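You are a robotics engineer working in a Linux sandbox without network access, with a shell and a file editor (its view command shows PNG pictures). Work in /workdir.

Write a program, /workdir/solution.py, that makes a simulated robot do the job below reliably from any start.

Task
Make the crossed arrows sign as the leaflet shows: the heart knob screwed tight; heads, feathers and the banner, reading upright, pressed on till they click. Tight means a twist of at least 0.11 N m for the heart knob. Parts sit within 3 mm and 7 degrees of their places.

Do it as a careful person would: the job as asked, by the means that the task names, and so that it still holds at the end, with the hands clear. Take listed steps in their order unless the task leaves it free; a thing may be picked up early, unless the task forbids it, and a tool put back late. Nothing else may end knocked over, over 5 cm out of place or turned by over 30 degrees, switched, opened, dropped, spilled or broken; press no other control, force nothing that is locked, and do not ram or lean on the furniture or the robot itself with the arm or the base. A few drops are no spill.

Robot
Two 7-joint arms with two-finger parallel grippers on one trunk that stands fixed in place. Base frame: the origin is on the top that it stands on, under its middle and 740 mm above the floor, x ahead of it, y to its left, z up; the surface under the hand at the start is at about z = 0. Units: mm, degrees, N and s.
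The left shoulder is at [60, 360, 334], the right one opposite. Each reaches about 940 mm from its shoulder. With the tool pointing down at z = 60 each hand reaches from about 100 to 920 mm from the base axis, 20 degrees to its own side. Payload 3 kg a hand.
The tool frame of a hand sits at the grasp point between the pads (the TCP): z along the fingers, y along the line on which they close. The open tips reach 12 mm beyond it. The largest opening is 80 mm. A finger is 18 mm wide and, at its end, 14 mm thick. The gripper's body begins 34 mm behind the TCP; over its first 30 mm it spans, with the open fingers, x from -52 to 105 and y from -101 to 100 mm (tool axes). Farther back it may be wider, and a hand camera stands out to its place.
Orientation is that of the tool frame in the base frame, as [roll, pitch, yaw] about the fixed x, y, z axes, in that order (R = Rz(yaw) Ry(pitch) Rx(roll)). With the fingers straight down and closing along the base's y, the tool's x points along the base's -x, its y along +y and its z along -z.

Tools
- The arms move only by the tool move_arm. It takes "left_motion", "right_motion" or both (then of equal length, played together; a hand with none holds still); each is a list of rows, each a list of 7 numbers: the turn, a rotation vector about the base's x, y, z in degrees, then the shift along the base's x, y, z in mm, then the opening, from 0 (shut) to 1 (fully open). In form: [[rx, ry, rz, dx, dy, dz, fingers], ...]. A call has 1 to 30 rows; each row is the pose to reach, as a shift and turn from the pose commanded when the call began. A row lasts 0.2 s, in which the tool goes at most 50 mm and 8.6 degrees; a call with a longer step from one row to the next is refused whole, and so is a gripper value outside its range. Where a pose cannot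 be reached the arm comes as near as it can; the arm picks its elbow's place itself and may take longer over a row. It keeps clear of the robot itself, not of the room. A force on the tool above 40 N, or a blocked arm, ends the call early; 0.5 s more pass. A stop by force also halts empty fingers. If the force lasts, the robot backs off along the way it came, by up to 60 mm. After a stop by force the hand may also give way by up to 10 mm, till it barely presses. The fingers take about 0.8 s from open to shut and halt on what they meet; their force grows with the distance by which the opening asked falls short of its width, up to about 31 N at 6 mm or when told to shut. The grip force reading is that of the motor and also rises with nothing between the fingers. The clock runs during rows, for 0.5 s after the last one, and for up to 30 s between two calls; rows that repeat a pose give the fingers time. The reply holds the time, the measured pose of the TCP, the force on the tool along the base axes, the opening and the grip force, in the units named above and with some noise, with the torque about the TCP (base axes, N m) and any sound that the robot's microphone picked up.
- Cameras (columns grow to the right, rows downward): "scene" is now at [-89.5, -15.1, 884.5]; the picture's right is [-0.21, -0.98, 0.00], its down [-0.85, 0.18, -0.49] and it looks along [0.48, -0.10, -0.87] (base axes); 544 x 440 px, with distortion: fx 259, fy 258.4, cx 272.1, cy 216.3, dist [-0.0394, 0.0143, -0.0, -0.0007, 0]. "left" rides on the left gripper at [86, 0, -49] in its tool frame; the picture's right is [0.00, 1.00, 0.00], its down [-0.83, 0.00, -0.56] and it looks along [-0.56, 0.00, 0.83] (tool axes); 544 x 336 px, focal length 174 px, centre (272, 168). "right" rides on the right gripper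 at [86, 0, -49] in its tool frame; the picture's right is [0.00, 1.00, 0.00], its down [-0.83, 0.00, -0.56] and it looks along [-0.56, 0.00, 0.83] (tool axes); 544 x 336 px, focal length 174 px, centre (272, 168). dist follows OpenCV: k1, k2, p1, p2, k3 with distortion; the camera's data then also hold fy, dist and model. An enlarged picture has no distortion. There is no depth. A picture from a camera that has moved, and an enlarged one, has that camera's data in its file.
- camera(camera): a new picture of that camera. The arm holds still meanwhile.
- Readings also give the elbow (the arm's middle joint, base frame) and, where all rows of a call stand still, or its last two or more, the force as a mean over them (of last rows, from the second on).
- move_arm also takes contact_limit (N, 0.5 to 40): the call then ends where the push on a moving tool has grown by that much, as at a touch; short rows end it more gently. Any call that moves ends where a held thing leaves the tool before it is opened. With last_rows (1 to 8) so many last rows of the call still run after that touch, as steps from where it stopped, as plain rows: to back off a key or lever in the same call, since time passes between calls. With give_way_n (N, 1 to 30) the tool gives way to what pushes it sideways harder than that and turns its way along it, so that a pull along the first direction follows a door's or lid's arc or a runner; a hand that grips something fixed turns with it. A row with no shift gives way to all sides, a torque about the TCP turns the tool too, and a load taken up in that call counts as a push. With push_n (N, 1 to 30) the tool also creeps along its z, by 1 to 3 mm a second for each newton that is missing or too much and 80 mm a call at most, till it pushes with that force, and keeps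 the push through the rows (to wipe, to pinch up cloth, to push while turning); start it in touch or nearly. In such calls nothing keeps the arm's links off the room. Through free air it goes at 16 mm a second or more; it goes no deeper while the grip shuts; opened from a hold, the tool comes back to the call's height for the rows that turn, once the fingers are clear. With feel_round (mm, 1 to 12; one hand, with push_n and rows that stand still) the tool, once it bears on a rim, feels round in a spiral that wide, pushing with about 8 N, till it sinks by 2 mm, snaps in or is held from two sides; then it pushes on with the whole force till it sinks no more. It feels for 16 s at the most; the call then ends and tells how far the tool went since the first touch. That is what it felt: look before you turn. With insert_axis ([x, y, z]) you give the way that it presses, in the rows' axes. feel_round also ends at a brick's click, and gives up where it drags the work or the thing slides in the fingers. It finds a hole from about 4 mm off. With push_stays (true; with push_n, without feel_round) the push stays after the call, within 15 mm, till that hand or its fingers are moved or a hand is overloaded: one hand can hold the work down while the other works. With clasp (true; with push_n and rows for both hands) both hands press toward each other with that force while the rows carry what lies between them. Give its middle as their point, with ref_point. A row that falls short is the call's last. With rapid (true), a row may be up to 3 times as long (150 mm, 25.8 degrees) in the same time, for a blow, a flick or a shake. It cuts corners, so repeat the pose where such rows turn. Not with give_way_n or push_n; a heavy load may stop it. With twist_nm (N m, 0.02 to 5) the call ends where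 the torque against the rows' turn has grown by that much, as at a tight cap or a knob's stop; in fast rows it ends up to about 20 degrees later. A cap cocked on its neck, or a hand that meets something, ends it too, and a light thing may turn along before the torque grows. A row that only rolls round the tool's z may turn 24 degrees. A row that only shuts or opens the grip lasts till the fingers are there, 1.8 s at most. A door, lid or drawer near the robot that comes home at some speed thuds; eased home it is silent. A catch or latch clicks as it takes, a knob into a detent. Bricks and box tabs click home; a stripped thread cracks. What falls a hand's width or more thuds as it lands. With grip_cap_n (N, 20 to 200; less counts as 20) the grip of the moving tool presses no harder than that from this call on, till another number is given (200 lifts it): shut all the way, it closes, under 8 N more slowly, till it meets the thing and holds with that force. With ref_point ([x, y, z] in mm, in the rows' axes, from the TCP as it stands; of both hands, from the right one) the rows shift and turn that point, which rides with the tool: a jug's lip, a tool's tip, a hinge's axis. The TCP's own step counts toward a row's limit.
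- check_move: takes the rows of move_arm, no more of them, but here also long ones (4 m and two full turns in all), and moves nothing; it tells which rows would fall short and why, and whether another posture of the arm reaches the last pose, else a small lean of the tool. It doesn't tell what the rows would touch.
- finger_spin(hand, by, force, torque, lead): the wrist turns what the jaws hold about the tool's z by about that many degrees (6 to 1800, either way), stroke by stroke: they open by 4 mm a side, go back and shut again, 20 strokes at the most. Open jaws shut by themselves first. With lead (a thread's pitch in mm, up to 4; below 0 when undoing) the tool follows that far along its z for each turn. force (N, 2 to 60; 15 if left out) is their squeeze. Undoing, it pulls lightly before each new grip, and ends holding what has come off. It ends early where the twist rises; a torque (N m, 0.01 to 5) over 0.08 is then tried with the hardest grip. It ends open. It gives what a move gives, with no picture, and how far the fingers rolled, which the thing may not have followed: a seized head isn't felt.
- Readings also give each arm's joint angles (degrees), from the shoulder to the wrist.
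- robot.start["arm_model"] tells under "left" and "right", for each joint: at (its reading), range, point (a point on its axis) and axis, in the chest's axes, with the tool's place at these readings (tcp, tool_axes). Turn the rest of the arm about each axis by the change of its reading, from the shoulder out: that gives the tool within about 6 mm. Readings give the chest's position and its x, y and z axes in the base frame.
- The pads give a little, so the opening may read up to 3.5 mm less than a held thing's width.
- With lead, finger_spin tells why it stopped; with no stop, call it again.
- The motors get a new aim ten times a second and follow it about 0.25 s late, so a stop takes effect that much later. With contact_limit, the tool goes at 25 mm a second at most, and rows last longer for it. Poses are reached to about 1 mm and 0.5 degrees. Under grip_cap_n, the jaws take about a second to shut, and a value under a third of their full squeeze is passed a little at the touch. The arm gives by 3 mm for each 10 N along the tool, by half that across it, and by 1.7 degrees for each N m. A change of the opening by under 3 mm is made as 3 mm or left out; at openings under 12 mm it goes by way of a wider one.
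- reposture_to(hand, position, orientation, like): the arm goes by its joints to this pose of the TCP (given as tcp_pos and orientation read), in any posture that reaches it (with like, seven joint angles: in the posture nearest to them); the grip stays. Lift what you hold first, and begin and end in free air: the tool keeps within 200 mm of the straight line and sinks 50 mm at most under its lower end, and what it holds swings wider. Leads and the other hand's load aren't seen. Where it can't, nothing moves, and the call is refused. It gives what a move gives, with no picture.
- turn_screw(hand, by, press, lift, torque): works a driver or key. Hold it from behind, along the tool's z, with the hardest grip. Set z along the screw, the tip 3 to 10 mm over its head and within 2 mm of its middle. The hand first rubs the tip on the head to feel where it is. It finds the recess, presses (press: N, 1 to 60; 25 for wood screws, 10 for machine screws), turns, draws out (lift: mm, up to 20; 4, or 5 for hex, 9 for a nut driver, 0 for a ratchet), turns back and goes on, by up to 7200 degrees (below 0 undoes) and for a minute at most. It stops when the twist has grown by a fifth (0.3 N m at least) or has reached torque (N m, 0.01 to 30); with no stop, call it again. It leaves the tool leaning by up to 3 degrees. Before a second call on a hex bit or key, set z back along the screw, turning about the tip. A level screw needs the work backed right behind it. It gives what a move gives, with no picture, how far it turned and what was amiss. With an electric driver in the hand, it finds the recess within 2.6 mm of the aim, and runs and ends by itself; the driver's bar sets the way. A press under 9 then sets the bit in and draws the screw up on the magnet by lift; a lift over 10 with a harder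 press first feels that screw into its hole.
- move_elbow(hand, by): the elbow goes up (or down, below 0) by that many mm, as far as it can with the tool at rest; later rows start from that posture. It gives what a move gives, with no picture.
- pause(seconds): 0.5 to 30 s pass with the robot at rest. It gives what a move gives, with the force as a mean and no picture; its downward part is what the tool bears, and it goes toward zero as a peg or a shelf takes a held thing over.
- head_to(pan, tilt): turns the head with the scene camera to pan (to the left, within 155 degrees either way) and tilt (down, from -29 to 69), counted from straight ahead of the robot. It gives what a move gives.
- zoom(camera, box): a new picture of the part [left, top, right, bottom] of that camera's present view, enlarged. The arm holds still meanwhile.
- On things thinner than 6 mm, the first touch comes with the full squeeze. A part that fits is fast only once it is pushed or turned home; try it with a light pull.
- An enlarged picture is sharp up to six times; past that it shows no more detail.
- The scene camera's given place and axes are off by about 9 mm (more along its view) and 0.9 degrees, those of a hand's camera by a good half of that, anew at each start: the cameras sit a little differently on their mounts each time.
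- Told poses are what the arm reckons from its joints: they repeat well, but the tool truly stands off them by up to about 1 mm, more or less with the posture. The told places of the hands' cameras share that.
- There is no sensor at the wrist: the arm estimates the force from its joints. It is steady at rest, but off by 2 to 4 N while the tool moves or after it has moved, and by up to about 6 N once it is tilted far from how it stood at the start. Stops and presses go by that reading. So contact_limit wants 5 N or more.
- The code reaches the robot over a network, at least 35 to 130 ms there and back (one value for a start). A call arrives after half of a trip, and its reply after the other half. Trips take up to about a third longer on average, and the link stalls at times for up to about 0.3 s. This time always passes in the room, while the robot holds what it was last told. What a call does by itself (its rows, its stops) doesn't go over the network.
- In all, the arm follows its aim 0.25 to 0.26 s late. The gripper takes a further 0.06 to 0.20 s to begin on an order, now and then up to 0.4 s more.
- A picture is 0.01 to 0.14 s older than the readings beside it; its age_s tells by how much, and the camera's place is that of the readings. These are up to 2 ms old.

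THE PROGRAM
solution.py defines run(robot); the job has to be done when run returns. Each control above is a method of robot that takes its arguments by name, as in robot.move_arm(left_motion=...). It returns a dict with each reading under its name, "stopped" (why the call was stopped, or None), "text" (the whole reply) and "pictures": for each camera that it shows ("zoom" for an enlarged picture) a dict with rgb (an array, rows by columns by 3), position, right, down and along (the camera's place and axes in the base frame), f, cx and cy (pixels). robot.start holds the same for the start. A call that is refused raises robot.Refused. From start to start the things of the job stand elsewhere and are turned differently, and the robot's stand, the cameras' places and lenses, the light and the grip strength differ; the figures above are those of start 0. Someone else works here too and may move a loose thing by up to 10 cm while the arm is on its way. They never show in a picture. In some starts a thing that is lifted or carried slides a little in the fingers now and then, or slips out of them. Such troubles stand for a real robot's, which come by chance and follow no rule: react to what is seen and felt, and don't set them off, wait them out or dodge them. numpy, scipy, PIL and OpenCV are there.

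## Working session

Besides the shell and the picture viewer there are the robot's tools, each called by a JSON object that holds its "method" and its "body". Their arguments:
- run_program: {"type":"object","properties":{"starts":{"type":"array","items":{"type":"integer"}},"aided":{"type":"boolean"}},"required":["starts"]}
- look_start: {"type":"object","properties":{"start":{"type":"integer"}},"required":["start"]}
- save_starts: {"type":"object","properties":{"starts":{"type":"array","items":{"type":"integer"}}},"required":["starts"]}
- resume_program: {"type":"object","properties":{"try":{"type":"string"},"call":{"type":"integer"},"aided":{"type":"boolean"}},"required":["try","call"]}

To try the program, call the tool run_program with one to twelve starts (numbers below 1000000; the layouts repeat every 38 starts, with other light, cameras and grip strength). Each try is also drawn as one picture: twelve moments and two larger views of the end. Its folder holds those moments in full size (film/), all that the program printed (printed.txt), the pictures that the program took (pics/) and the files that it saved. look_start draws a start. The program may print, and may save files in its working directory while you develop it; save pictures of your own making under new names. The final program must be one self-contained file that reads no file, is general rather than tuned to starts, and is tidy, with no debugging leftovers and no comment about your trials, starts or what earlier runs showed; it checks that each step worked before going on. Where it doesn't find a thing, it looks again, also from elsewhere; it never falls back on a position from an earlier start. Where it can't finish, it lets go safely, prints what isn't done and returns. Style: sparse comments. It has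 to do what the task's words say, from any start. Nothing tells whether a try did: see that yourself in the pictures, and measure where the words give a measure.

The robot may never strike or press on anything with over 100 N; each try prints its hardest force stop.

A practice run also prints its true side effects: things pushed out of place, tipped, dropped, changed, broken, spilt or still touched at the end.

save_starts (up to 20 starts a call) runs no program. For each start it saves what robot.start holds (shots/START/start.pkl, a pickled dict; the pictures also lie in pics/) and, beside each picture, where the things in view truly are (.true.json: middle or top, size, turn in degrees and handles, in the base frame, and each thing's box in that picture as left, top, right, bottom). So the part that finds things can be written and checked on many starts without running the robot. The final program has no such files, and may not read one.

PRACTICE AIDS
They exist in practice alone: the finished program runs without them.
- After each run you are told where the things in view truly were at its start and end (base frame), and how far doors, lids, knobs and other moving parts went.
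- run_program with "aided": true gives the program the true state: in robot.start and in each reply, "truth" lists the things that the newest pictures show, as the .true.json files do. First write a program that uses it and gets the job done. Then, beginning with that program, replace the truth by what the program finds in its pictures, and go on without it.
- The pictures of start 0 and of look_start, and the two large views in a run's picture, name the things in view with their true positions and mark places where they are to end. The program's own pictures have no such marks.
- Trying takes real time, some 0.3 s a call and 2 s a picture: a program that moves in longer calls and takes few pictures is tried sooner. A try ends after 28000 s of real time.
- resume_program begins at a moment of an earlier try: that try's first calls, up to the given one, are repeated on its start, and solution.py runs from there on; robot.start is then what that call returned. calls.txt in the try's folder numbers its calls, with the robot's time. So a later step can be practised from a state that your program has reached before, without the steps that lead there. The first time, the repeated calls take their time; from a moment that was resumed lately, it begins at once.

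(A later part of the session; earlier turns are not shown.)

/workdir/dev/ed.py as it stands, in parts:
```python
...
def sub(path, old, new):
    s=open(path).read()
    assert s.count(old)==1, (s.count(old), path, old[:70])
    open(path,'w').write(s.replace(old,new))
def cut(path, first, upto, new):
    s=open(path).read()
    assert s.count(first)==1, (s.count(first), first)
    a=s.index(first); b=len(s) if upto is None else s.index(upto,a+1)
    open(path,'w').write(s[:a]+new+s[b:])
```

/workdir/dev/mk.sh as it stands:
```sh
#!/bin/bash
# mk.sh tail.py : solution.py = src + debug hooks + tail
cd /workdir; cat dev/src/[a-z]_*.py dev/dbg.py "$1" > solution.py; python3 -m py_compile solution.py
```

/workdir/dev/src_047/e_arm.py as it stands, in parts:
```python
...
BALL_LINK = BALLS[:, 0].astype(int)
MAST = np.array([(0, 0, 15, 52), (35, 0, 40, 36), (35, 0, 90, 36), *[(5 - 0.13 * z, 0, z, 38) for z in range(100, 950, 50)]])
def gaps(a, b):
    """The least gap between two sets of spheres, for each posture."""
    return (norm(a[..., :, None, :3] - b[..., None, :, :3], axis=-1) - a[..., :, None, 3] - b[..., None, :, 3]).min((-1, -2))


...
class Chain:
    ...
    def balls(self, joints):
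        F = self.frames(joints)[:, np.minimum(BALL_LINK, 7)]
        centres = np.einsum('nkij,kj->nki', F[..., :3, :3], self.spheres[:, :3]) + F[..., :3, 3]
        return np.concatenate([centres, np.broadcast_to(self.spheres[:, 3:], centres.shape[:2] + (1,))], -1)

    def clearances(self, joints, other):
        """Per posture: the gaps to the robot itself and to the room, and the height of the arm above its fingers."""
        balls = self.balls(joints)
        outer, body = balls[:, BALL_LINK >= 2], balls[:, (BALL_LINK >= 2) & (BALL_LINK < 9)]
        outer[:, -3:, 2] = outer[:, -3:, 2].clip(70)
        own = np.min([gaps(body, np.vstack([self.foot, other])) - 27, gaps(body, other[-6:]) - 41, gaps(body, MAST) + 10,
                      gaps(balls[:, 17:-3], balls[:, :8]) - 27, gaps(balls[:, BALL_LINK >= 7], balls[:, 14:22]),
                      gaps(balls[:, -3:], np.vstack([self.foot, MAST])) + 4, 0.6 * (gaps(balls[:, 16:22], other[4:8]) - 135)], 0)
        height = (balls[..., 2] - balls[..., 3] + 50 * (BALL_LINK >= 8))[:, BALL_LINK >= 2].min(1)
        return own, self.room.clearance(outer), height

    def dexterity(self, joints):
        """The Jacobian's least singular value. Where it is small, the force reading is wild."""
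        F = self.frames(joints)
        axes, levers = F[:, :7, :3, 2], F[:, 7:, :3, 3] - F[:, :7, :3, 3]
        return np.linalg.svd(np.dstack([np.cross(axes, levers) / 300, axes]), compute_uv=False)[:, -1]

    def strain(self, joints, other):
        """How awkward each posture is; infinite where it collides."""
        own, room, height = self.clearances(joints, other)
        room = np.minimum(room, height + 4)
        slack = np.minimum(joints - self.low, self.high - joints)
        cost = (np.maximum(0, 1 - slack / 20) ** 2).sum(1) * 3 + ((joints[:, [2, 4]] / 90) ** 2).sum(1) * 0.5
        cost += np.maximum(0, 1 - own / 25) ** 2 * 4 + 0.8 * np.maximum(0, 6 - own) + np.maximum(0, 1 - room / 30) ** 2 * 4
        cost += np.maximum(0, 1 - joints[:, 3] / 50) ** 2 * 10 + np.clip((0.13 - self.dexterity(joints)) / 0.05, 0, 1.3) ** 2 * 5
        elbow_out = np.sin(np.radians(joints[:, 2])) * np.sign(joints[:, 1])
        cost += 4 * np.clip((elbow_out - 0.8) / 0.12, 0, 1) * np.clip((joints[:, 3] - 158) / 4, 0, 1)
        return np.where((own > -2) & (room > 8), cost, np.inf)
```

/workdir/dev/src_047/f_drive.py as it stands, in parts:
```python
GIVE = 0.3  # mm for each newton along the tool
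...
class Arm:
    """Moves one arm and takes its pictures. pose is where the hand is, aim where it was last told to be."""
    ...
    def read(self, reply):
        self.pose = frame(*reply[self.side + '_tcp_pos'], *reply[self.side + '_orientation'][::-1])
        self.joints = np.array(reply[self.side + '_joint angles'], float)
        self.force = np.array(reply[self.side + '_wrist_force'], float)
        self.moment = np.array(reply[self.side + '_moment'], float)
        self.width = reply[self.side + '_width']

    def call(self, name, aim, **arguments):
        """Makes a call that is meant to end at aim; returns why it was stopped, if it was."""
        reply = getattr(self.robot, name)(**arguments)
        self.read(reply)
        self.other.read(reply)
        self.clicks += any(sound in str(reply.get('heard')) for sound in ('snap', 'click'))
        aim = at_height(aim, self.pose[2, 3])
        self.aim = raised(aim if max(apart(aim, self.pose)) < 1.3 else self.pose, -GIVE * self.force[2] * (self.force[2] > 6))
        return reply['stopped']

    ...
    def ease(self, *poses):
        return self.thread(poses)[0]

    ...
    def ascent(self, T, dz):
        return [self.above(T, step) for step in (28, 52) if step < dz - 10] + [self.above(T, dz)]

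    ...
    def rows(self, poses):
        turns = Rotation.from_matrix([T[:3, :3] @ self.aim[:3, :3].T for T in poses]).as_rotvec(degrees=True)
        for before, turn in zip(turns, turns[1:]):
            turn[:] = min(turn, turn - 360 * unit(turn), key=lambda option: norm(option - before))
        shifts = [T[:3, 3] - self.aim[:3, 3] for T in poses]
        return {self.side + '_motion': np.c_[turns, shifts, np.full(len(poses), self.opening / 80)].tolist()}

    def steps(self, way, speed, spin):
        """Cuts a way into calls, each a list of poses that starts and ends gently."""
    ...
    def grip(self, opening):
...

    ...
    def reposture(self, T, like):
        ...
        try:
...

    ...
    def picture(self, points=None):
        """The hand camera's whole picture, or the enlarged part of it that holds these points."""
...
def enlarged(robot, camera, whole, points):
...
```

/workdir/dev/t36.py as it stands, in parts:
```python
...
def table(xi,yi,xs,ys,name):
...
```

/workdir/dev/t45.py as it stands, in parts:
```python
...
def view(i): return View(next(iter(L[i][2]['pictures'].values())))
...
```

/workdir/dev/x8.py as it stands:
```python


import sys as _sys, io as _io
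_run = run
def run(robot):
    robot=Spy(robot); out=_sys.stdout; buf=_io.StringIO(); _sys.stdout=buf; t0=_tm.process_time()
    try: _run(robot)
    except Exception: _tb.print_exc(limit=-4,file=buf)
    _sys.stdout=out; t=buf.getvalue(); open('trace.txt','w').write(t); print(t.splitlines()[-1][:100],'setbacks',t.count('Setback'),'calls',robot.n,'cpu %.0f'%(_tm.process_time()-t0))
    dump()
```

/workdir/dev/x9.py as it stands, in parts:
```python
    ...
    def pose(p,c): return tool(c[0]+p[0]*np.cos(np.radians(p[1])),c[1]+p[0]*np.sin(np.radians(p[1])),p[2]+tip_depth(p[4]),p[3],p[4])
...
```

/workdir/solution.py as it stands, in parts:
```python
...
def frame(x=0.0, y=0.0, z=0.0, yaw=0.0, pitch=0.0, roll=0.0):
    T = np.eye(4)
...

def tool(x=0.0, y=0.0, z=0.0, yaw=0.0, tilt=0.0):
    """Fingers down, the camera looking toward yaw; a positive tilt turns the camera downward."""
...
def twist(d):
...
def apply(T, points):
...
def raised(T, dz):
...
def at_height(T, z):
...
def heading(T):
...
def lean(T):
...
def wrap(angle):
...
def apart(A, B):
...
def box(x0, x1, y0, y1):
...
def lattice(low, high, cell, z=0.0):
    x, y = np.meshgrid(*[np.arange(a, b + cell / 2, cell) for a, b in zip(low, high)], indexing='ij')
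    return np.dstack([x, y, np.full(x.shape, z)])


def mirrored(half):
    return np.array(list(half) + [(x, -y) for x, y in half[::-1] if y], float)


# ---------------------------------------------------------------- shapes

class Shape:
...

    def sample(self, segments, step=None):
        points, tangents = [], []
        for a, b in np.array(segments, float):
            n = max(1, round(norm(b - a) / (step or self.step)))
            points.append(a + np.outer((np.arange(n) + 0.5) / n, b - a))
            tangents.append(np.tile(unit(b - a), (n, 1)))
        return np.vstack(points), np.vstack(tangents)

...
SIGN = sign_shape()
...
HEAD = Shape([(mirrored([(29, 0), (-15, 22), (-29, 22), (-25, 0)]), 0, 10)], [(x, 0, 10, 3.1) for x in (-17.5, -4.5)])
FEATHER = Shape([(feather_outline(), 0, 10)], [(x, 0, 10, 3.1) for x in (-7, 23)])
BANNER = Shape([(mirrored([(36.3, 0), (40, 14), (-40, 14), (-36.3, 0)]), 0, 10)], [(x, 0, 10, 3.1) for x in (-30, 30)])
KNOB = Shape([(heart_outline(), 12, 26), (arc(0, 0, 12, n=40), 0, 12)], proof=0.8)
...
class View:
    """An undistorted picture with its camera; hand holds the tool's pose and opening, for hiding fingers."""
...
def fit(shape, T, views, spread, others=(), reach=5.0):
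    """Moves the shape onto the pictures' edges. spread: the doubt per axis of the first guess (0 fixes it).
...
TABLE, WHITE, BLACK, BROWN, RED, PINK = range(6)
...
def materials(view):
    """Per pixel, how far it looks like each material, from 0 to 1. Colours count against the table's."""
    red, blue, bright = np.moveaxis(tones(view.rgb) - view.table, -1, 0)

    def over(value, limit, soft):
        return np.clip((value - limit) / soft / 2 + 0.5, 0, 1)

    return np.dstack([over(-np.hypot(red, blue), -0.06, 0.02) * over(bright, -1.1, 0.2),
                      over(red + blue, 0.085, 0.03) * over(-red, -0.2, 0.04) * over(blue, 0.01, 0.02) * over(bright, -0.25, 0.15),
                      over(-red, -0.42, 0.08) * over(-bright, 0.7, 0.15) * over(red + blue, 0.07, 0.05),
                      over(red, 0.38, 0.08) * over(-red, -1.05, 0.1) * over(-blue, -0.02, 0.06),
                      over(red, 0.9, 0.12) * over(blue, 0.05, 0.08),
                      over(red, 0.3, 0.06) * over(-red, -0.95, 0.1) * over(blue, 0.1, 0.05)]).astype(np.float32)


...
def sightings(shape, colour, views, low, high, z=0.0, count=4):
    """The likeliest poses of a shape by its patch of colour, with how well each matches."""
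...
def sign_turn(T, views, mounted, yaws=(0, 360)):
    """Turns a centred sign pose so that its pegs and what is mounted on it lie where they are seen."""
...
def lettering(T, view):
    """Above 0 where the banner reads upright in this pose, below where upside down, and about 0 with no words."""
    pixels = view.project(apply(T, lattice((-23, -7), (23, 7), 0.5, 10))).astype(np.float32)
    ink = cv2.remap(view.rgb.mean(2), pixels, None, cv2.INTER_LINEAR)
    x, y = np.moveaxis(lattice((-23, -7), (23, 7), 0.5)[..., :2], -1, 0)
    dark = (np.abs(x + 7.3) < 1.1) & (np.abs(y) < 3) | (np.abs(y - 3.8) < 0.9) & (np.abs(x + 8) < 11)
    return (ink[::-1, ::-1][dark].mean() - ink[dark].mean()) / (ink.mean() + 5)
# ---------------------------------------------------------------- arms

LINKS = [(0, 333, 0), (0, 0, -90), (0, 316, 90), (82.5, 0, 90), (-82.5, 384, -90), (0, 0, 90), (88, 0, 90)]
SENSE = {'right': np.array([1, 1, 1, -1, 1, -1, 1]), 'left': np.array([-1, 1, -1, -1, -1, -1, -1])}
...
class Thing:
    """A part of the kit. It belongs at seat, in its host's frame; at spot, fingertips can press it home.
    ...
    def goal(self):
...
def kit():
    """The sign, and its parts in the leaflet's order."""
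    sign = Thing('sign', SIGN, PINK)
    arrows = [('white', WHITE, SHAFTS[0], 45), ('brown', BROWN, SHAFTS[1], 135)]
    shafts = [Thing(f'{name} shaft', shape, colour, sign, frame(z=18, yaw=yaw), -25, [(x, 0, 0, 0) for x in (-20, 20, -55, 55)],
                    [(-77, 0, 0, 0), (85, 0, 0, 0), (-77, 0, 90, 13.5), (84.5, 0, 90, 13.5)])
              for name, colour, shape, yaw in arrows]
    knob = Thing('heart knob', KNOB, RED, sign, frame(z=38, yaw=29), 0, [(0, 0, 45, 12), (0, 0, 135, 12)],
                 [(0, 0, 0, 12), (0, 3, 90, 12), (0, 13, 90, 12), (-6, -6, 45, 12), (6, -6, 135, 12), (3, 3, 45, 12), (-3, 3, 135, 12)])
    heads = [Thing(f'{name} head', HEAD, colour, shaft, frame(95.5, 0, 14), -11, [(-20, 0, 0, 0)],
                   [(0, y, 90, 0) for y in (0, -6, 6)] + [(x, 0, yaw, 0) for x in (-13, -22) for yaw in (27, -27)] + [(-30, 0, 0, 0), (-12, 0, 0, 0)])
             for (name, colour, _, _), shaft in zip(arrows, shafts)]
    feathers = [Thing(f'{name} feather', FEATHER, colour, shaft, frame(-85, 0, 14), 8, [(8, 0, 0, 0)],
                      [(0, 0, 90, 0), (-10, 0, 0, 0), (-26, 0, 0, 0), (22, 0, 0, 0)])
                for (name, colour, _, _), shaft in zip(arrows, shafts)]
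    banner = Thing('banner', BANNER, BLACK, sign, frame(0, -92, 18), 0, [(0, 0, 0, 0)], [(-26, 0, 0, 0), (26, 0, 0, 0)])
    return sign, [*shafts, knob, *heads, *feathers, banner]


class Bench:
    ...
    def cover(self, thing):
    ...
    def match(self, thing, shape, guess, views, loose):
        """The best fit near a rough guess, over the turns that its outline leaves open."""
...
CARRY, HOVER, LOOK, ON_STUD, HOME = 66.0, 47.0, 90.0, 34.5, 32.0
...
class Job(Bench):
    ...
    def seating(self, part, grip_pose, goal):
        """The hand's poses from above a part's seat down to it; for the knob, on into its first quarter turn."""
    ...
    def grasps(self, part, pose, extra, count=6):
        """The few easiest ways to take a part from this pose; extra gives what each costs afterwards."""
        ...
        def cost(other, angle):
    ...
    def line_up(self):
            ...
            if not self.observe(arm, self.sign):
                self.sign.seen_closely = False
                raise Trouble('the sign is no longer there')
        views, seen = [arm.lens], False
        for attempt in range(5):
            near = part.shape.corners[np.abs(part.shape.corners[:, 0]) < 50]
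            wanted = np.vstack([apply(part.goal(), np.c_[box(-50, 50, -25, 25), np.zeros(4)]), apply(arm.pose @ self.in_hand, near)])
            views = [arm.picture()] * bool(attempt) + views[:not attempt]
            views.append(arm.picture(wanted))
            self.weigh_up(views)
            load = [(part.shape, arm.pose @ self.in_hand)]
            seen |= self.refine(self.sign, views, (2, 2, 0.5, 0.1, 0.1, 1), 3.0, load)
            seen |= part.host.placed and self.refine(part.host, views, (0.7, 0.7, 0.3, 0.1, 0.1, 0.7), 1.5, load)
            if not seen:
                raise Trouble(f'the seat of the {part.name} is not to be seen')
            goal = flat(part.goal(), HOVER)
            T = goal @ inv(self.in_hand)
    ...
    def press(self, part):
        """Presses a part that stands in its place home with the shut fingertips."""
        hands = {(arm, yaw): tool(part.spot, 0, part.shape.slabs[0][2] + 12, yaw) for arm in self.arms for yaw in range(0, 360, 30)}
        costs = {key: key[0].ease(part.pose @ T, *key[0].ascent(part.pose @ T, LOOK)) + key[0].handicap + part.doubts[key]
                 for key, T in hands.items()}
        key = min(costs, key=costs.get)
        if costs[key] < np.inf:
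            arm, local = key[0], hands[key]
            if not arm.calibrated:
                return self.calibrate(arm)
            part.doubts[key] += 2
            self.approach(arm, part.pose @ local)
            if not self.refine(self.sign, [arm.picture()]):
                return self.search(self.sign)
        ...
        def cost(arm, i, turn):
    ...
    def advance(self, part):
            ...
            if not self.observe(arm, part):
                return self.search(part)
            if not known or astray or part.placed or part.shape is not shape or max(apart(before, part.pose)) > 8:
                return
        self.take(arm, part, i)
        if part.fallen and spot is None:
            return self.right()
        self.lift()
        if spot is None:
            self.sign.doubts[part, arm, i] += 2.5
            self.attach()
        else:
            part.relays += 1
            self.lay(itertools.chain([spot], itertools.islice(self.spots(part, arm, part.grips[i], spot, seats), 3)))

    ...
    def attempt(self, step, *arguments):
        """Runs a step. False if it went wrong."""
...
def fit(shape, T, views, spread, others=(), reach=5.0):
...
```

```bash
cd /workdir; awk 'length>120 && !/# DEBUG$/ {print substr(FILENAME,9,1) FNR": "$0}' dev/src/*.py
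```

```text
c70:         profile = profile + cv2.remap(image, at.astype(np.float32), None, cv2.INTER_CUBIC, borderMode=cv2.BORDER_REPLICATE) / 3
c103:         slopes = [((view.project(apply(T @ twist(d), local)) - pixels) * normals).sum(1) * pixel * 100 for d in np.eye(6) / 100]
d33:                       over(red + blue, 0.085, 0.03) * over(-red, -0.2, 0.04) * over(blue, 0.01, 0.02) * over(bright, -0.25, 0.15),
d109:         return 2 * red[np.abs(x + 38.6) < 6].mean() + body[np.abs(np.abs(x) - 92) < 7].mean() - body[np.abs(np.abs(x) - 110) < 7].mean()
e12:     (4, -2, -3, -219, 54), (4, -1, 44, -180, 41), (4, 0, 77, -128, 29), (4, -2, 78, -76, 38), (4, -3, 77, -3, 47), (4, -2, 45, -1, 49),
e19: MAST = np.array([(0, 0, 15, 52), (35, 0, 40, 36), (35, 0, 90, 36), *[(5 - 0.13 * z, 0, z, 38) for z in range(100, 950, 50)]])
e24:     return (norm(a[..., :, None, :3] - b[..., None, :, :3], axis=-1) - a[..., :, None, 3] - b[..., None, :, 3]).min((-1, -2))
e28:     """The bare table, the walls, and the foot of the leaflets that lean toward the one ahead. Unseen, they count as near."""
e89:         foot = [(25, -5, 35, 60), (0, 1, 0, 71), (6, 7, 59, 67), (5, 6, 122, 69), (-78, 0, 46, 69), (-50, 56, 0, 43), (-52, -50, -2, 38)]
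e153:         own = np.min([gaps(body, np.vstack([self.foot, other])) - 27, gaps(body, other[-6:]) - 41, gaps(body, MAST) + 10,
e155:                       gaps(balls[:, -3:], np.vstack([self.foot, MAST])) + 4, 0.6 * (gaps(balls[:, 16:22], other[4:8]) - 135)], 0)
e171:         cost += np.maximum(0, 1 - own / 25) ** 2 * 4 + 0.8 * np.maximum(0, 6 - own) + np.maximum(0, 1 - room / 30) ** 2 * 4
e172:         cost += np.maximum(0, 1 - joints[:, 3] / 50) ** 2 * 10 + np.clip((0.13 - self.dexterity(joints)) / 0.05, 0, 1.3) ** 2 * 5
f51:         self.aim = raised(aim if max(apart(aim, self.pose)) < 1.3 else self.pose, -GIVE * self.force[2] * (self.force[2] > 6))
f149:             stops = (self.call('move_arm', poses[-1], **self.rows(poses), **options) for poses in self.steps(way, speed, 7))
f167:                     stopped = self.reposture(at_height(poses[0], self.pose[2, 3] - GIVE * push) if push else poses[0], like)
f192:             return [T @ twist(swerve * min(1, (T - start)[2, 3] / 50)) for T in self.ascent(start, height - start[2, 3])]
f291:         cost = cost + norm(joints - self.joints, axis=1) / 200 if like is None else norm(joints - like, axis=1) / 20 + cost / 4
f307:         """Takes the load, low and level, to the first of these poses in a posture that suits the others. False if it can't."""
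g14:     """Grips from (x, y, turn, height of what the fingertips stay above). Spare and tilted ones only lay a part elsewhere."""
g26:     """The grip with a way on which the hand tilts by this angle, keeping the part and itself just clear of the table."""
g91:         return norm(off[:2, 3]) < 2.8 and -4 < off[2, 3] < 6 and lean(off) < 6 and abs(heading(off)) < 4 and not self.fallen
g98:     shafts = [Thing(f'{name} shaft', shape, colour, sign, frame(z=18, yaw=yaw), -25, [(x, 0, 0, 0) for x in (-20, 20, -55, 55)],
g102:                  [(0, 0, 0, 12), (0, 3, 90, 12), (0, 13, 90, 12), (-6, -6, 45, 12), (6, -6, 135, 12), (3, 3, 45, 12), (-3, 3, 135, 12)])
g104:                    [(0, y, 90, 0) for y in (0, -6, 6)] + [(x, 0, yaw, 0) for x in (-13, -22) for yaw in (27, -27)] + [(-30, 0, 0, 0), (-12, 0, 0, 0)])
g120:         self.arms = [Arm(robot, 'right', self.room, tool(270, -835, 330, 114)), Arm(robot, 'left', self.room, tool(380, 450, 400))]
g141:             T, score = sign_turn(fit(SIGN, guess, views, (10, 10, 4 * loose, loose / 4, loose / 4, 0), reach=8)[0], views, mounted), -1
g145:                     found = fit(SIGN, guess, views, (*spread[:5], 2), [(shape, guess @ seat) for shape, _, seat in mounted], 4)
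g149:         T, score = max((fit(rough, guess @ frame(yaw=turn), views, spread, self.cover(thing), 7) for turn in turns), key=second)
g201:         """Looks for a part that is not flat on the table: in its seat, on the sign or across something. True if found."""
g209:             guesses += [guess for guess, _ in sightings(shape, thing.colour, [view], T[:2, 3] - 170, T[:2, 3] + 170, z, 2)]
g249:         views = [View(enlarged(self.robot, 'scene', whole, np.c_[box(x, x + 395, y, y + 340), np.zeros(4)]), whole.table)
g304:         options = [frame(yaw=yaw) @ tool(-back, side, z) for yaw in range(0, 360, 30) for back, side, z in ((35, 40, 170), (70, -40, 210), (150, 0, 210))]
g307:             costs = [arm.ease(T) + norm(option[:2, 3]) / 100 + sum(4 * max(0, 1 - apart(T, view.hand[0])[1] / 110) for view, _ in seen)
h48:         return {(arm, i): 0.0 if part.fallen else arm.ease(*self.seating(part, grip.pose, goal)) + self.sign.doubts[part, arm, i]
h58:         """The grip, set higher where the part lies on other things so that the fingertips clear them; None if they can't."""
h101:         """The posture from which to take a part, and whether it can then be kept level as far as the spot or its seat."""
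h109:         last = self.seating(part, grip.pose, part.goal()) if spot is None else [raised(spot @ grip.pose, CARRY), spot @ grip.pose]
h126:             onward = [way for cost, *way in self.grasps(part, pose, seats) if cost < min(seats.values()) + 4.5] if seats else []
h133:         """Which arm and grip take the part, in which posture, and where it is laid down first if it can't go straight on."""
h182:                 start = along @ frame(body[np.abs(body[:, 1]) < np.abs(low[:, 1]).max() + 3, 0].min() - low[:, 0].max() - 4)
h357:             wanted = np.vstack([apply(part.goal(), np.c_[box(-50, 50, -25, 25), np.zeros(4)]), apply(arm.pose @ self.in_hand, near)])
h433:         hands = {(arm, yaw): tool(part.spot, 0, part.shape.slabs[0][2] + 12, yaw) for arm in self.arms for yaw in range(0, 360, 30)}
h434:         costs = {key: key[0].ease(part.pose @ T, *key[0].ascent(part.pose @ T, LOOK)) + key[0].handicap + part.doubts[key]
h466:         T, score = fit(KNOB, self.match(knob, KNOB, centred, views, 0.2)[0], views, (2, 2, 4, 0.3, 0.3, 4), self.cover(knob), 3)
h485:         costs = {way: cost(*way) for way in itertools.product(self.arms, mounting, angle / np.arange(1, 2 + abs(angle) // 70))}
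h510:         """Turns the whole sign to this heading by its tight knob, just clear of the table so that the knob takes no twist."""
h628:         seen, score = fit(KNOB, knob.pose, [arm.picture(apply(knob.pose, KNOB.corners * 1.4))], (2, 2, 3, 0.1, 0.1, 5), reach=4)
h760:                 if self.knob.done and abs(wrap(heading(self.sign.pose) - self.facing)) > 25 and not self.attempt(self.turn_sign, self.facing):
```

```bash
cd /workdir; cat > /tmp/wrap.py <<'P'
exec(open('dev/ed.py').read())
sub(C,"""        profile = profile + cv2.remap(image, at.astype(np.float32), None, cv2.INTER_CUBIC, borderMode=cv2.BORDER_REPLICATE) / 3
""","""        profile += cv2.remap(image, np.float32(at), None, cv2.INTER_CUBIC, borderMode=cv2.BORDER_REPLICATE) / 3
""")
sub(C,"""sum(1) * pixel * 100 for d in np.eye(6) / 100]""","""sum(1) * pixel * 100
                  for d in np.eye(6) / 100]""")
cut(D,"    return np.dstack([over(-np.hypot","\n\ndef sample","""    return np.dstack([
        over(-np.hypot(red, blue), -0.06, 0.02) * over(bright, -1.1, 0.2),
        over(red + blue, 0.085, 0.03) * over(-red, -0.2, 0.04) * over(blue, 0.01, 0.02) * over(bright, -0.25, 0.15),
        over(-red, -0.42, 0.08) * over(-bright, 0.7, 0.15) * over(red + blue, 0.07, 0.05),
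        over(red, 0.38, 0.08) * over(-red, -1.05, 0.1) * over(-blue, -0.02, 0.06),
        over(red, 0.9, 0.12) * over(blue, 0.05, 0.08),
        over(red, 0.3, 0.06) * over(-red, -0.95, 0.1) * over(blue, 0.1, 0.05)]).astype(np.float32)
""")
sub(D,"""        return 2 * red[np.abs(x + 38.6) < 6].mean() + body[np.abs(np.abs(x) - 92) < 7].mean() - body[np.abs(np.abs(x) - 110) < 7].mean()
""","""        ends, beyond = (body[np.abs(np.abs(x) - at) < 7].mean() for at in (92, 110))
        return 2 * red[np.abs(x + 38.6) < 6].mean() + ends - beyond
""")
sub(E,"(4, 0, 77, -128, 29), (4, -2, 78, -76, 38),","(4, 0, 77, -128, 29),\n    (4, -2, 78, -76, 38),")
sub(E,"(35, 0, 90, 36), *[(5","(35, 0, 90, 36),\n                 *[(5")
sub(E,"""    return (norm(a[..., :, None, :3] - b[..., None, :, :3], axis=-1) - a[..., :, None, 3] - b[..., None, :, 3]).min((-1, -2))
""","""    a, b = a[..., :, None, :], b[..., None, :, :]
    return (norm(a[..., :3] - b[..., :3], axis=-1) - a[..., 3] - b[..., 3]).min((-1, -2))
""")
sub(E,"The bare table, the walls, and the foot of the leaflets that lean toward the one ahead. Unseen, they count as near.","The bare table, the walls, and the foot of the leaflets at the wall ahead. Unseen, they count as near.")
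sub(E,"(5, 6, 122, 69), (-78,","(5, 6, 122, 69),\n                (-78,")
cut(E,"        own = np.min([gaps(body","        height =","""        own = np.min([gaps(body, np.vstack([self.foot, other])) - 27, gaps(body, other[-6:]) - 41,
                      gaps(body, MAST) + 10, gaps(balls[:, -3:], np.vstack([self.foot, MAST])) + 4,
                      gaps(balls[:, 17:-3], balls[:, :8]) - 27, gaps(balls[:, BALL_LINK >= 7], balls[:, 14:22]),
                      0.6 * (gaps(balls[:, 16:22], other[4:8]) - 135)], 0)
""")
cut(E,"        cost += np.maximum(0, 1 - own / 25)","        elbow_out =","""        cost += np.maximum(0, 1 - own / 25) ** 2 * 4 + 0.8 * np.maximum(0, 6 - own)
        cost += np.maximum(0, 1 - room / 30) ** 2 * 4 + np.maximum(0, 1 - joints[:, 3] / 50) ** 2 * 10
        cost += np.clip((0.13 - self.dexterity(joints)) / 0.05, 0, 1.3) ** 2 * 5
""")
sub(F,"""        aim = at_height(aim, self.pose[2, 3])
        self.aim = raised(aim if max(apart(aim, self.pose)) < 1.3 else self.pose, -GIVE * self.force[2] * (self.force[2] > 6))
""","""        aim, given = at_height(aim, self.pose[2, 3]), GIVE * self.force[2] * (self.force[2] > 6)
        self.aim = raised(aim if max(apart(aim, self.pose)) < 1.3 else self.pose, -given)
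""")
sub(F,"""            stops = (self.call('move_arm', poses[-1], **self.rows(poses), **options) for poses in self.steps(way, speed, 7))
""","""            stops = (self.call('move_arm', poses[-1], **self.rows(poses), **options)
                     for poses in self.steps(way, speed, 7))
""")
sub(F,"""                    stopped = self.reposture(at_height(poses[0], self.pose[2, 3] - GIVE * push) if push else poses[0], like)
""","""                    T = at_height(poses[0], self.pose[2, 3] - GIVE * push) if push else poses[0]
                    stopped = self.reposture(T, like)
""")
sub(F,"""            return [T @ twist(swerve * min(1, (T - start)[2, 3] / 50)) for T in self.ascent(start, height - start[2, 3])]
""","""            return [T @ twist(swerve * min(1, (T - start)[2, 3] / 50))
                    for T in self.ascent(start, height - start[2, 3])]
""")
sub(F,"""        cost = cost + norm(joints - self.joints, axis=1) / 200 if like is None else norm(joints - like, axis=1) / 20 + cost / 4
""","""        cost += norm(joints - self.joints, axis=1) / 200 if like is None else norm(joints - like, axis=1) / 5
""")
sub(F,"Takes the load, low and level, to the first of these poses in a posture that suits the others. False if it can't.","Takes the load, low and level, to the first pose, in a posture that suits the others. False if it can't.")
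sub(G,"Grips from (x, y, turn, height of what the fingertips stay above). Spare and tilted ones only lay a part elsewhere.","Grips from (x, y, turn, height that the fingertips stay above). Spare and tilted ones only move a part aside.")
sub(G,"The grip with a way on which the hand tilts by this angle, keeping the part and itself just clear of the table.","The grip with a way on which the hand tilts by this angle, with the part and itself just clear of the table.")
sub(G,"""        return norm(off[:2, 3]) < 2.8 and -4 < off[2, 3] < 6 and lean(off) < 6 and abs(heading(off)) < 4 and not self.fallen
""","""        aligned = lean(off) < 6 and abs(heading(off)) < 4 and not self.fallen
        return aligned and norm(off[:2, 3]) < 2.8 and -4 < off[2, 3] < 6
""")
cut(G,"    shafts = [Thing(f'{name} shaft'","    return sign, [*shafts","""    shafts = [Thing(f'{name} shaft', shape, colour, sign, frame(z=18, yaw=yaw), -25,
                    grips=[(x, 0, 0, 0) for x in (-20, 20, -55, 55)],
                    spare=[(-77, 0, 0, 0), (85, 0, 0, 0), (-77, 0, 90, 13.5), (84.5, 0, 90, 13.5)])
              for name, colour, shape, yaw in arrows]
    knob = Thing('heart knob', KNOB, RED, sign, frame(z=38, yaw=29), grips=[(0, 0, 45, 12), (0, 0, 135, 12)],
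                 spare=[(0, 0, 0, 12), (0, 3, 90, 12), (0, 13, 90, 12),
                        (-6, -6, 45, 12), (6, -6, 135, 12), (3, 3, 45, 12), (-3, 3, 135, 12)])
    heads = [Thing(f'{name} head', HEAD, colour, shaft, frame(95.5, 0, 14), -11, grips=[(-20, 0, 0, 0)],
                   spare=[*[(0, y, 90, 0) for y in (0, -6, 6)], (-30, 0, 0, 0), (-12, 0, 0, 0),
                          *[(x, 0, yaw, 0) for x in (-13, -22) for yaw in (27, -27)]])
             for (name, colour, _, _), shaft in zip(arrows, shafts)]
    feathers = [Thing(f'{name} feather', FEATHER, colour, shaft, frame(-85, 0, 14), 8, grips=[(8, 0, 0, 0)],
                      spare=[(0, 0, 90, 0), (-10, 0, 0, 0), (-26, 0, 0, 0), (22, 0, 0, 0)])
                for (name, colour, _, _), shaft in zip(arrows, shafts)]
    banner = Thing('banner', BANNER, BLACK, sign, frame(0, -92, 18), grips=[(0, 0, 0, 0)],
                   spare=[(-26, 0, 0, 0), (26, 0, 0, 0)])
""")
sub(G,"tool(270, -835, 330, 114)), Arm(","tool(270, -835, 330, 114)),\n                     Arm(")
sub(G,"""            T, score = sign_turn(fit(SIGN, guess, views, (10, 10, 4 * loose, loose / 4, loose / 4, 0), reach=8)[0], views, mounted), -1
""","""            centred = fit(SIGN, guess, views, (10, 10, 4 * loose, loose / 4, loose / 4, 0), reach=8)[0]
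            T, score = sign_turn(centred, views, mounted), -1
""")
sub(G,"""                    found = fit(SIGN, guess, views, (*spread[:5], 2), [(shape, guess @ seat) for shape, _, seat in mounted], 4)
                    T, score = max((T, score), found, key=second)
""","""                    cover = [(shape, guess @ seat) for shape, _, seat in mounted]
                    T, score = max((T, score), fit(SIGN, guess, views, (*spread[:5], 2), cover, 4), key=second)
""")
sub(G,"""        T, score = max((fit(rough, guess @ frame(yaw=turn), views, spread, self.cover(thing), 7) for turn in turns), key=second)
""","""        fits = (fit(rough, guess @ frame(yaw=turn), views, spread, self.cover(thing), 7) for turn in turns)
        T, score = max(fits, key=second)
""")
sub(G,"Looks for a part that is not flat on the table: in its seat, on the sign or across something. True if found.","Looks for a part off the bare table: in its seat, on the sign or across something. True if found.")
sub(G,"""            guesses += [guess for guess, _ in sightings(shape, thing.colour, [view], T[:2, 3] - 170, T[:2, 3] + 170, z, 2)]
""","""            guesses += map(first, sightings(shape, thing.colour, [view], T[:2, 3] - 170, T[:2, 3] + 170, z, 2))
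""")
sub(G,"""        views = [View(enlarged(self.robot, 'scene', whole, np.c_[box(x, x + 395, y, y + 340), np.zeros(4)]), whole.table)
                 for x in (0, 395) for y in (-930, -590, -250, 90)]
""","""        patches = [np.c_[box(x, x + 395, y, y + 340), np.zeros(4)] for x in (0, 395) for y in (-930, -590, -250, 90)]
        views = [View(enlarged(self.robot, 'scene', whole, patch), whole.table) for patch in patches]
""")
sub(G,"for yaw in range(0, 360, 30) for back, side, z in","for yaw in range(0, 360, 30)\n                   for back, side, z in")
sub(G,"/ 100 + sum(4 * max(0, 1 - apart(T, view.hand[0])[1] / 110) for view, _ in seen)","/ 100\n                     + sum(4 * max(0, 1 - apart(T, view.hand[0])[1] / 110) for view, _ in seen)")
sub(H,"""        return {(arm, i): 0.0 if part.fallen else arm.ease(*self.seating(part, grip.pose, goal)) + self.sign.doubts[part, arm, i]
""","""        return {(arm, i): self.sign.doubts[part, arm, i] + arm.ease(*self.seating(part, grip.pose, goal))
                if not part.fallen else 0.0
""")
sub(H,"The grip, set higher where the part lies on other things so that the fingertips clear them; None if they can't.","The grip, set so high that the fingertips clear what the part lies on; None if they can't.")
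sub(H,"The posture from which to take a part, and whether it can then be kept level as far as the spot or its seat.","The posture from which to take a part, and whether it can then be kept level up to the spot or its seat.")
sub(H,"""        last = self.seating(part, grip.pose, part.goal()) if spot is None else [raised(spot @ grip.pose, CARRY), spot @ grip.pose]
""","""        if spot is None:
            last = self.seating(part, grip.pose, part.goal())
        else:
            last = [raised(spot @ grip.pose, CARRY), spot @ grip.pose]
""")
sub(H,"""            onward = [way for cost, *way in self.grasps(part, pose, seats) if cost < min(seats.values()) + 4.5] if seats else []
""","""            onward = seats and [way for cost, *way in self.grasps(part, pose, seats) if cost < min(seats.values()) + 4.5]
""") if False else None
sub(H,"""            onward = [way for cost, *way in self.grasps(part, pose, seats) if cost < min(seats.values()) + 4.5] if seats else []
""","""            grasps = self.grasps(part, pose, seats) if seats else []
            onward = [way for cost, *way in grasps if cost < min(seats.values()) + 4.5]
""")
sub(H,"Which arm and grip take the part, in which posture, and where it is laid down first if it can't go straight on.","Which arm and grip take the part, in which posture, and where it is laid down first if need be.")
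sub(H,"""                start = along @ frame(body[np.abs(body[:, 1]) < np.abs(low[:, 1]).max() + 3, 0].min() - low[:, 0].max() - 4)
""","""                rear = body[np.abs(body[:, 1]) < np.abs(low[:, 1]).max() + 3, 0].min()
                start = along @ frame(rear - low[:, 0].max() - 4)
""")
sub(H,"""            wanted = np.vstack([apply(part.goal(), np.c_[box(-50, 50, -25, 25), np.zeros(4)]), apply(arm.pose @ self.in_hand, near)])
""","""            seat = apply(part.goal(), np.c_[box(-50, 50, -25, 25), np.zeros(4)])
""")
sub(H,"views.append(arm.picture(wanted))","views.append(arm.picture([*seat, *apply(arm.pose @ self.in_hand, near)]))")
cut(H,"        hands = {(arm, yaw): tool(part.spot","        key = min(costs","""        hands = {(arm, yaw): tool(part.spot, 0, part.shape.slabs[0][2] + 12, yaw)
                 for arm in self.arms for yaw in range(0, 360, 30)}
        costs = {(arm, yaw): arm.ease(part.pose @ T, *arm.ascent(part.pose @ T, LOOK)) + arm.handicap
                 + part.doubts[arm, yaw] for (arm, yaw), T in hands.items()}
""")
sub(H,"""        T, score = fit(KNOB, self.match(knob, KNOB, centred, views, 0.2)[0], views, (2, 2, 4, 0.3, 0.3, 4), self.cover(knob), 3)
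""","""        guess = self.match(knob, KNOB, centred, views, 0.2)[0]
        T, score = fit(KNOB, guess, views, (2, 2, 4, 0.3, 0.3, 4), self.cover(knob), 3)
""")
sub(H,"""        costs = {way: cost(*way) for way in itertools.product(self.arms, mounting, angle / np.arange(1, 2 + abs(angle) // 70))}
""","""        shares = angle / np.arange(1, 2 + abs(angle) // 70)
        costs = {way: cost(*way) for way in itertools.product(self.arms, mounting, shares)}
""")
sub(H,"Turns the whole sign to this heading by its tight knob, just clear of the table so that the knob takes no twist.","Turns the sign to this heading by its tight knob, just clear of the table so that the knob takes no twist.")
sub(H,"""        seen, score = fit(KNOB, knob.pose, [arm.picture(apply(knob.pose, KNOB.corners * 1.4))], (2, 2, 3, 0.1, 0.1, 5), reach=4)
""","""        view = arm.picture(apply(knob.pose, KNOB.corners * 1.4))
        seen, score = fit(KNOB, knob.pose, [view], (2, 2, 3, 0.1, 0.1, 5), reach=4)
""")
sub(H,"""                if self.knob.done and abs(wrap(heading(self.sign.pose) - self.facing)) > 25 and not self.attempt(self.turn_sign, self.facing):
""","""                turned = self.knob.done and abs(wrap(heading(self.sign.pose) - self.facing)) > 25
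                if turned and not self.attempt(self.turn_sign, self.facing):
""")
sub(D,"""    return (ink[::-1, ::-1][dark].mean() - ink[dark].mean()) / (ink.mean() + 5)
""","""    return (ink[::-1, ::-1][dark].mean() - ink[dark].mean()) / (ink.mean() + 5)


""")
P
python3 /tmp/wrap.py; head -3 dev/src/f_drive.py; tail -3 dev/src/e_arm.py; dev/final.sh; awk 'length>120 {print FNR": "$0}' solution.py; python3 - <<'P'
import re
s=open('/workdir/solution.py').read()
print([s[:m.start()].count('\n') for m in re.finditer(r'\n\n\n\n',s)], [s[:m.start()].count('\n') for m in re.finditer(r'[^\n]\n\n?(def|class) ',s)])
P
```

```text
GIVE = 0.3  # mm for each newton along the tool


        return np.where((own > -2) & (room > 8), cost, np.inf)


undefined set()
unused set()
unread attrs set()
2215 lines; 0 over 120; 0 over 130; False 7 prints
[406, 1100] [23, 119, 261]
```

```bash
cd /workdir; python3 - <<'P'
import glob
fs=sorted(glob.glob('dev/src/[a-z]_*.py'))
for i,f in enumerate(fs):
    s=open(f).read().strip('\n')
    open(f,'w').write(('\n\n' if i else '')+s+'\n')
P
dev/final.sh; python3 - <<'P'
import re
s=open('/workdir/solution.py').read()
print([s[:m.start()].count('\n') for m in re.finditer(r'\n\n\n\n',s)])
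P
grep -n "#" solution.py | cut -c1-140; dev/mk.sh dev/x8.py
```

```text
undefined set()
unused set()
unread attrs set()
2211 lines; 0 over 120; 0 over 130; False 7 prints
[]
20:# A grip that mounts a fallen part rights it instead, by taking the hand through the poses of way.
24:# ---------------------------------------------------------------- poses
120:# ---------------------------------------------------------------- shapes
262:# ---------------------------------------------------------------- pictures
410:# ---------------------------------------------------------------- finding things
533:# ---------------------------------------------------------------- arms
538:# Spheres that cover an arm: link (7 is the tool, 8 its fingers, 9 its load), centre, radius.
716:GIVE = 0.3  # mm for each newton along the tool
769:    # Postures.
834:    # Straight moves of the tool.
958:    # Moves by the joints.
1102:# ---------------------------------------------------------------- the kit, and where it is
1449:# ---------------------------------------------------------------- the job
1452:TIGHT = 0.27  # N m: well over the 0.11 asked, as the reading is noisy
1485:    # Planning.
1649:    # Handling.
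1784:    # Mounting.
2074:    # The whole.
```

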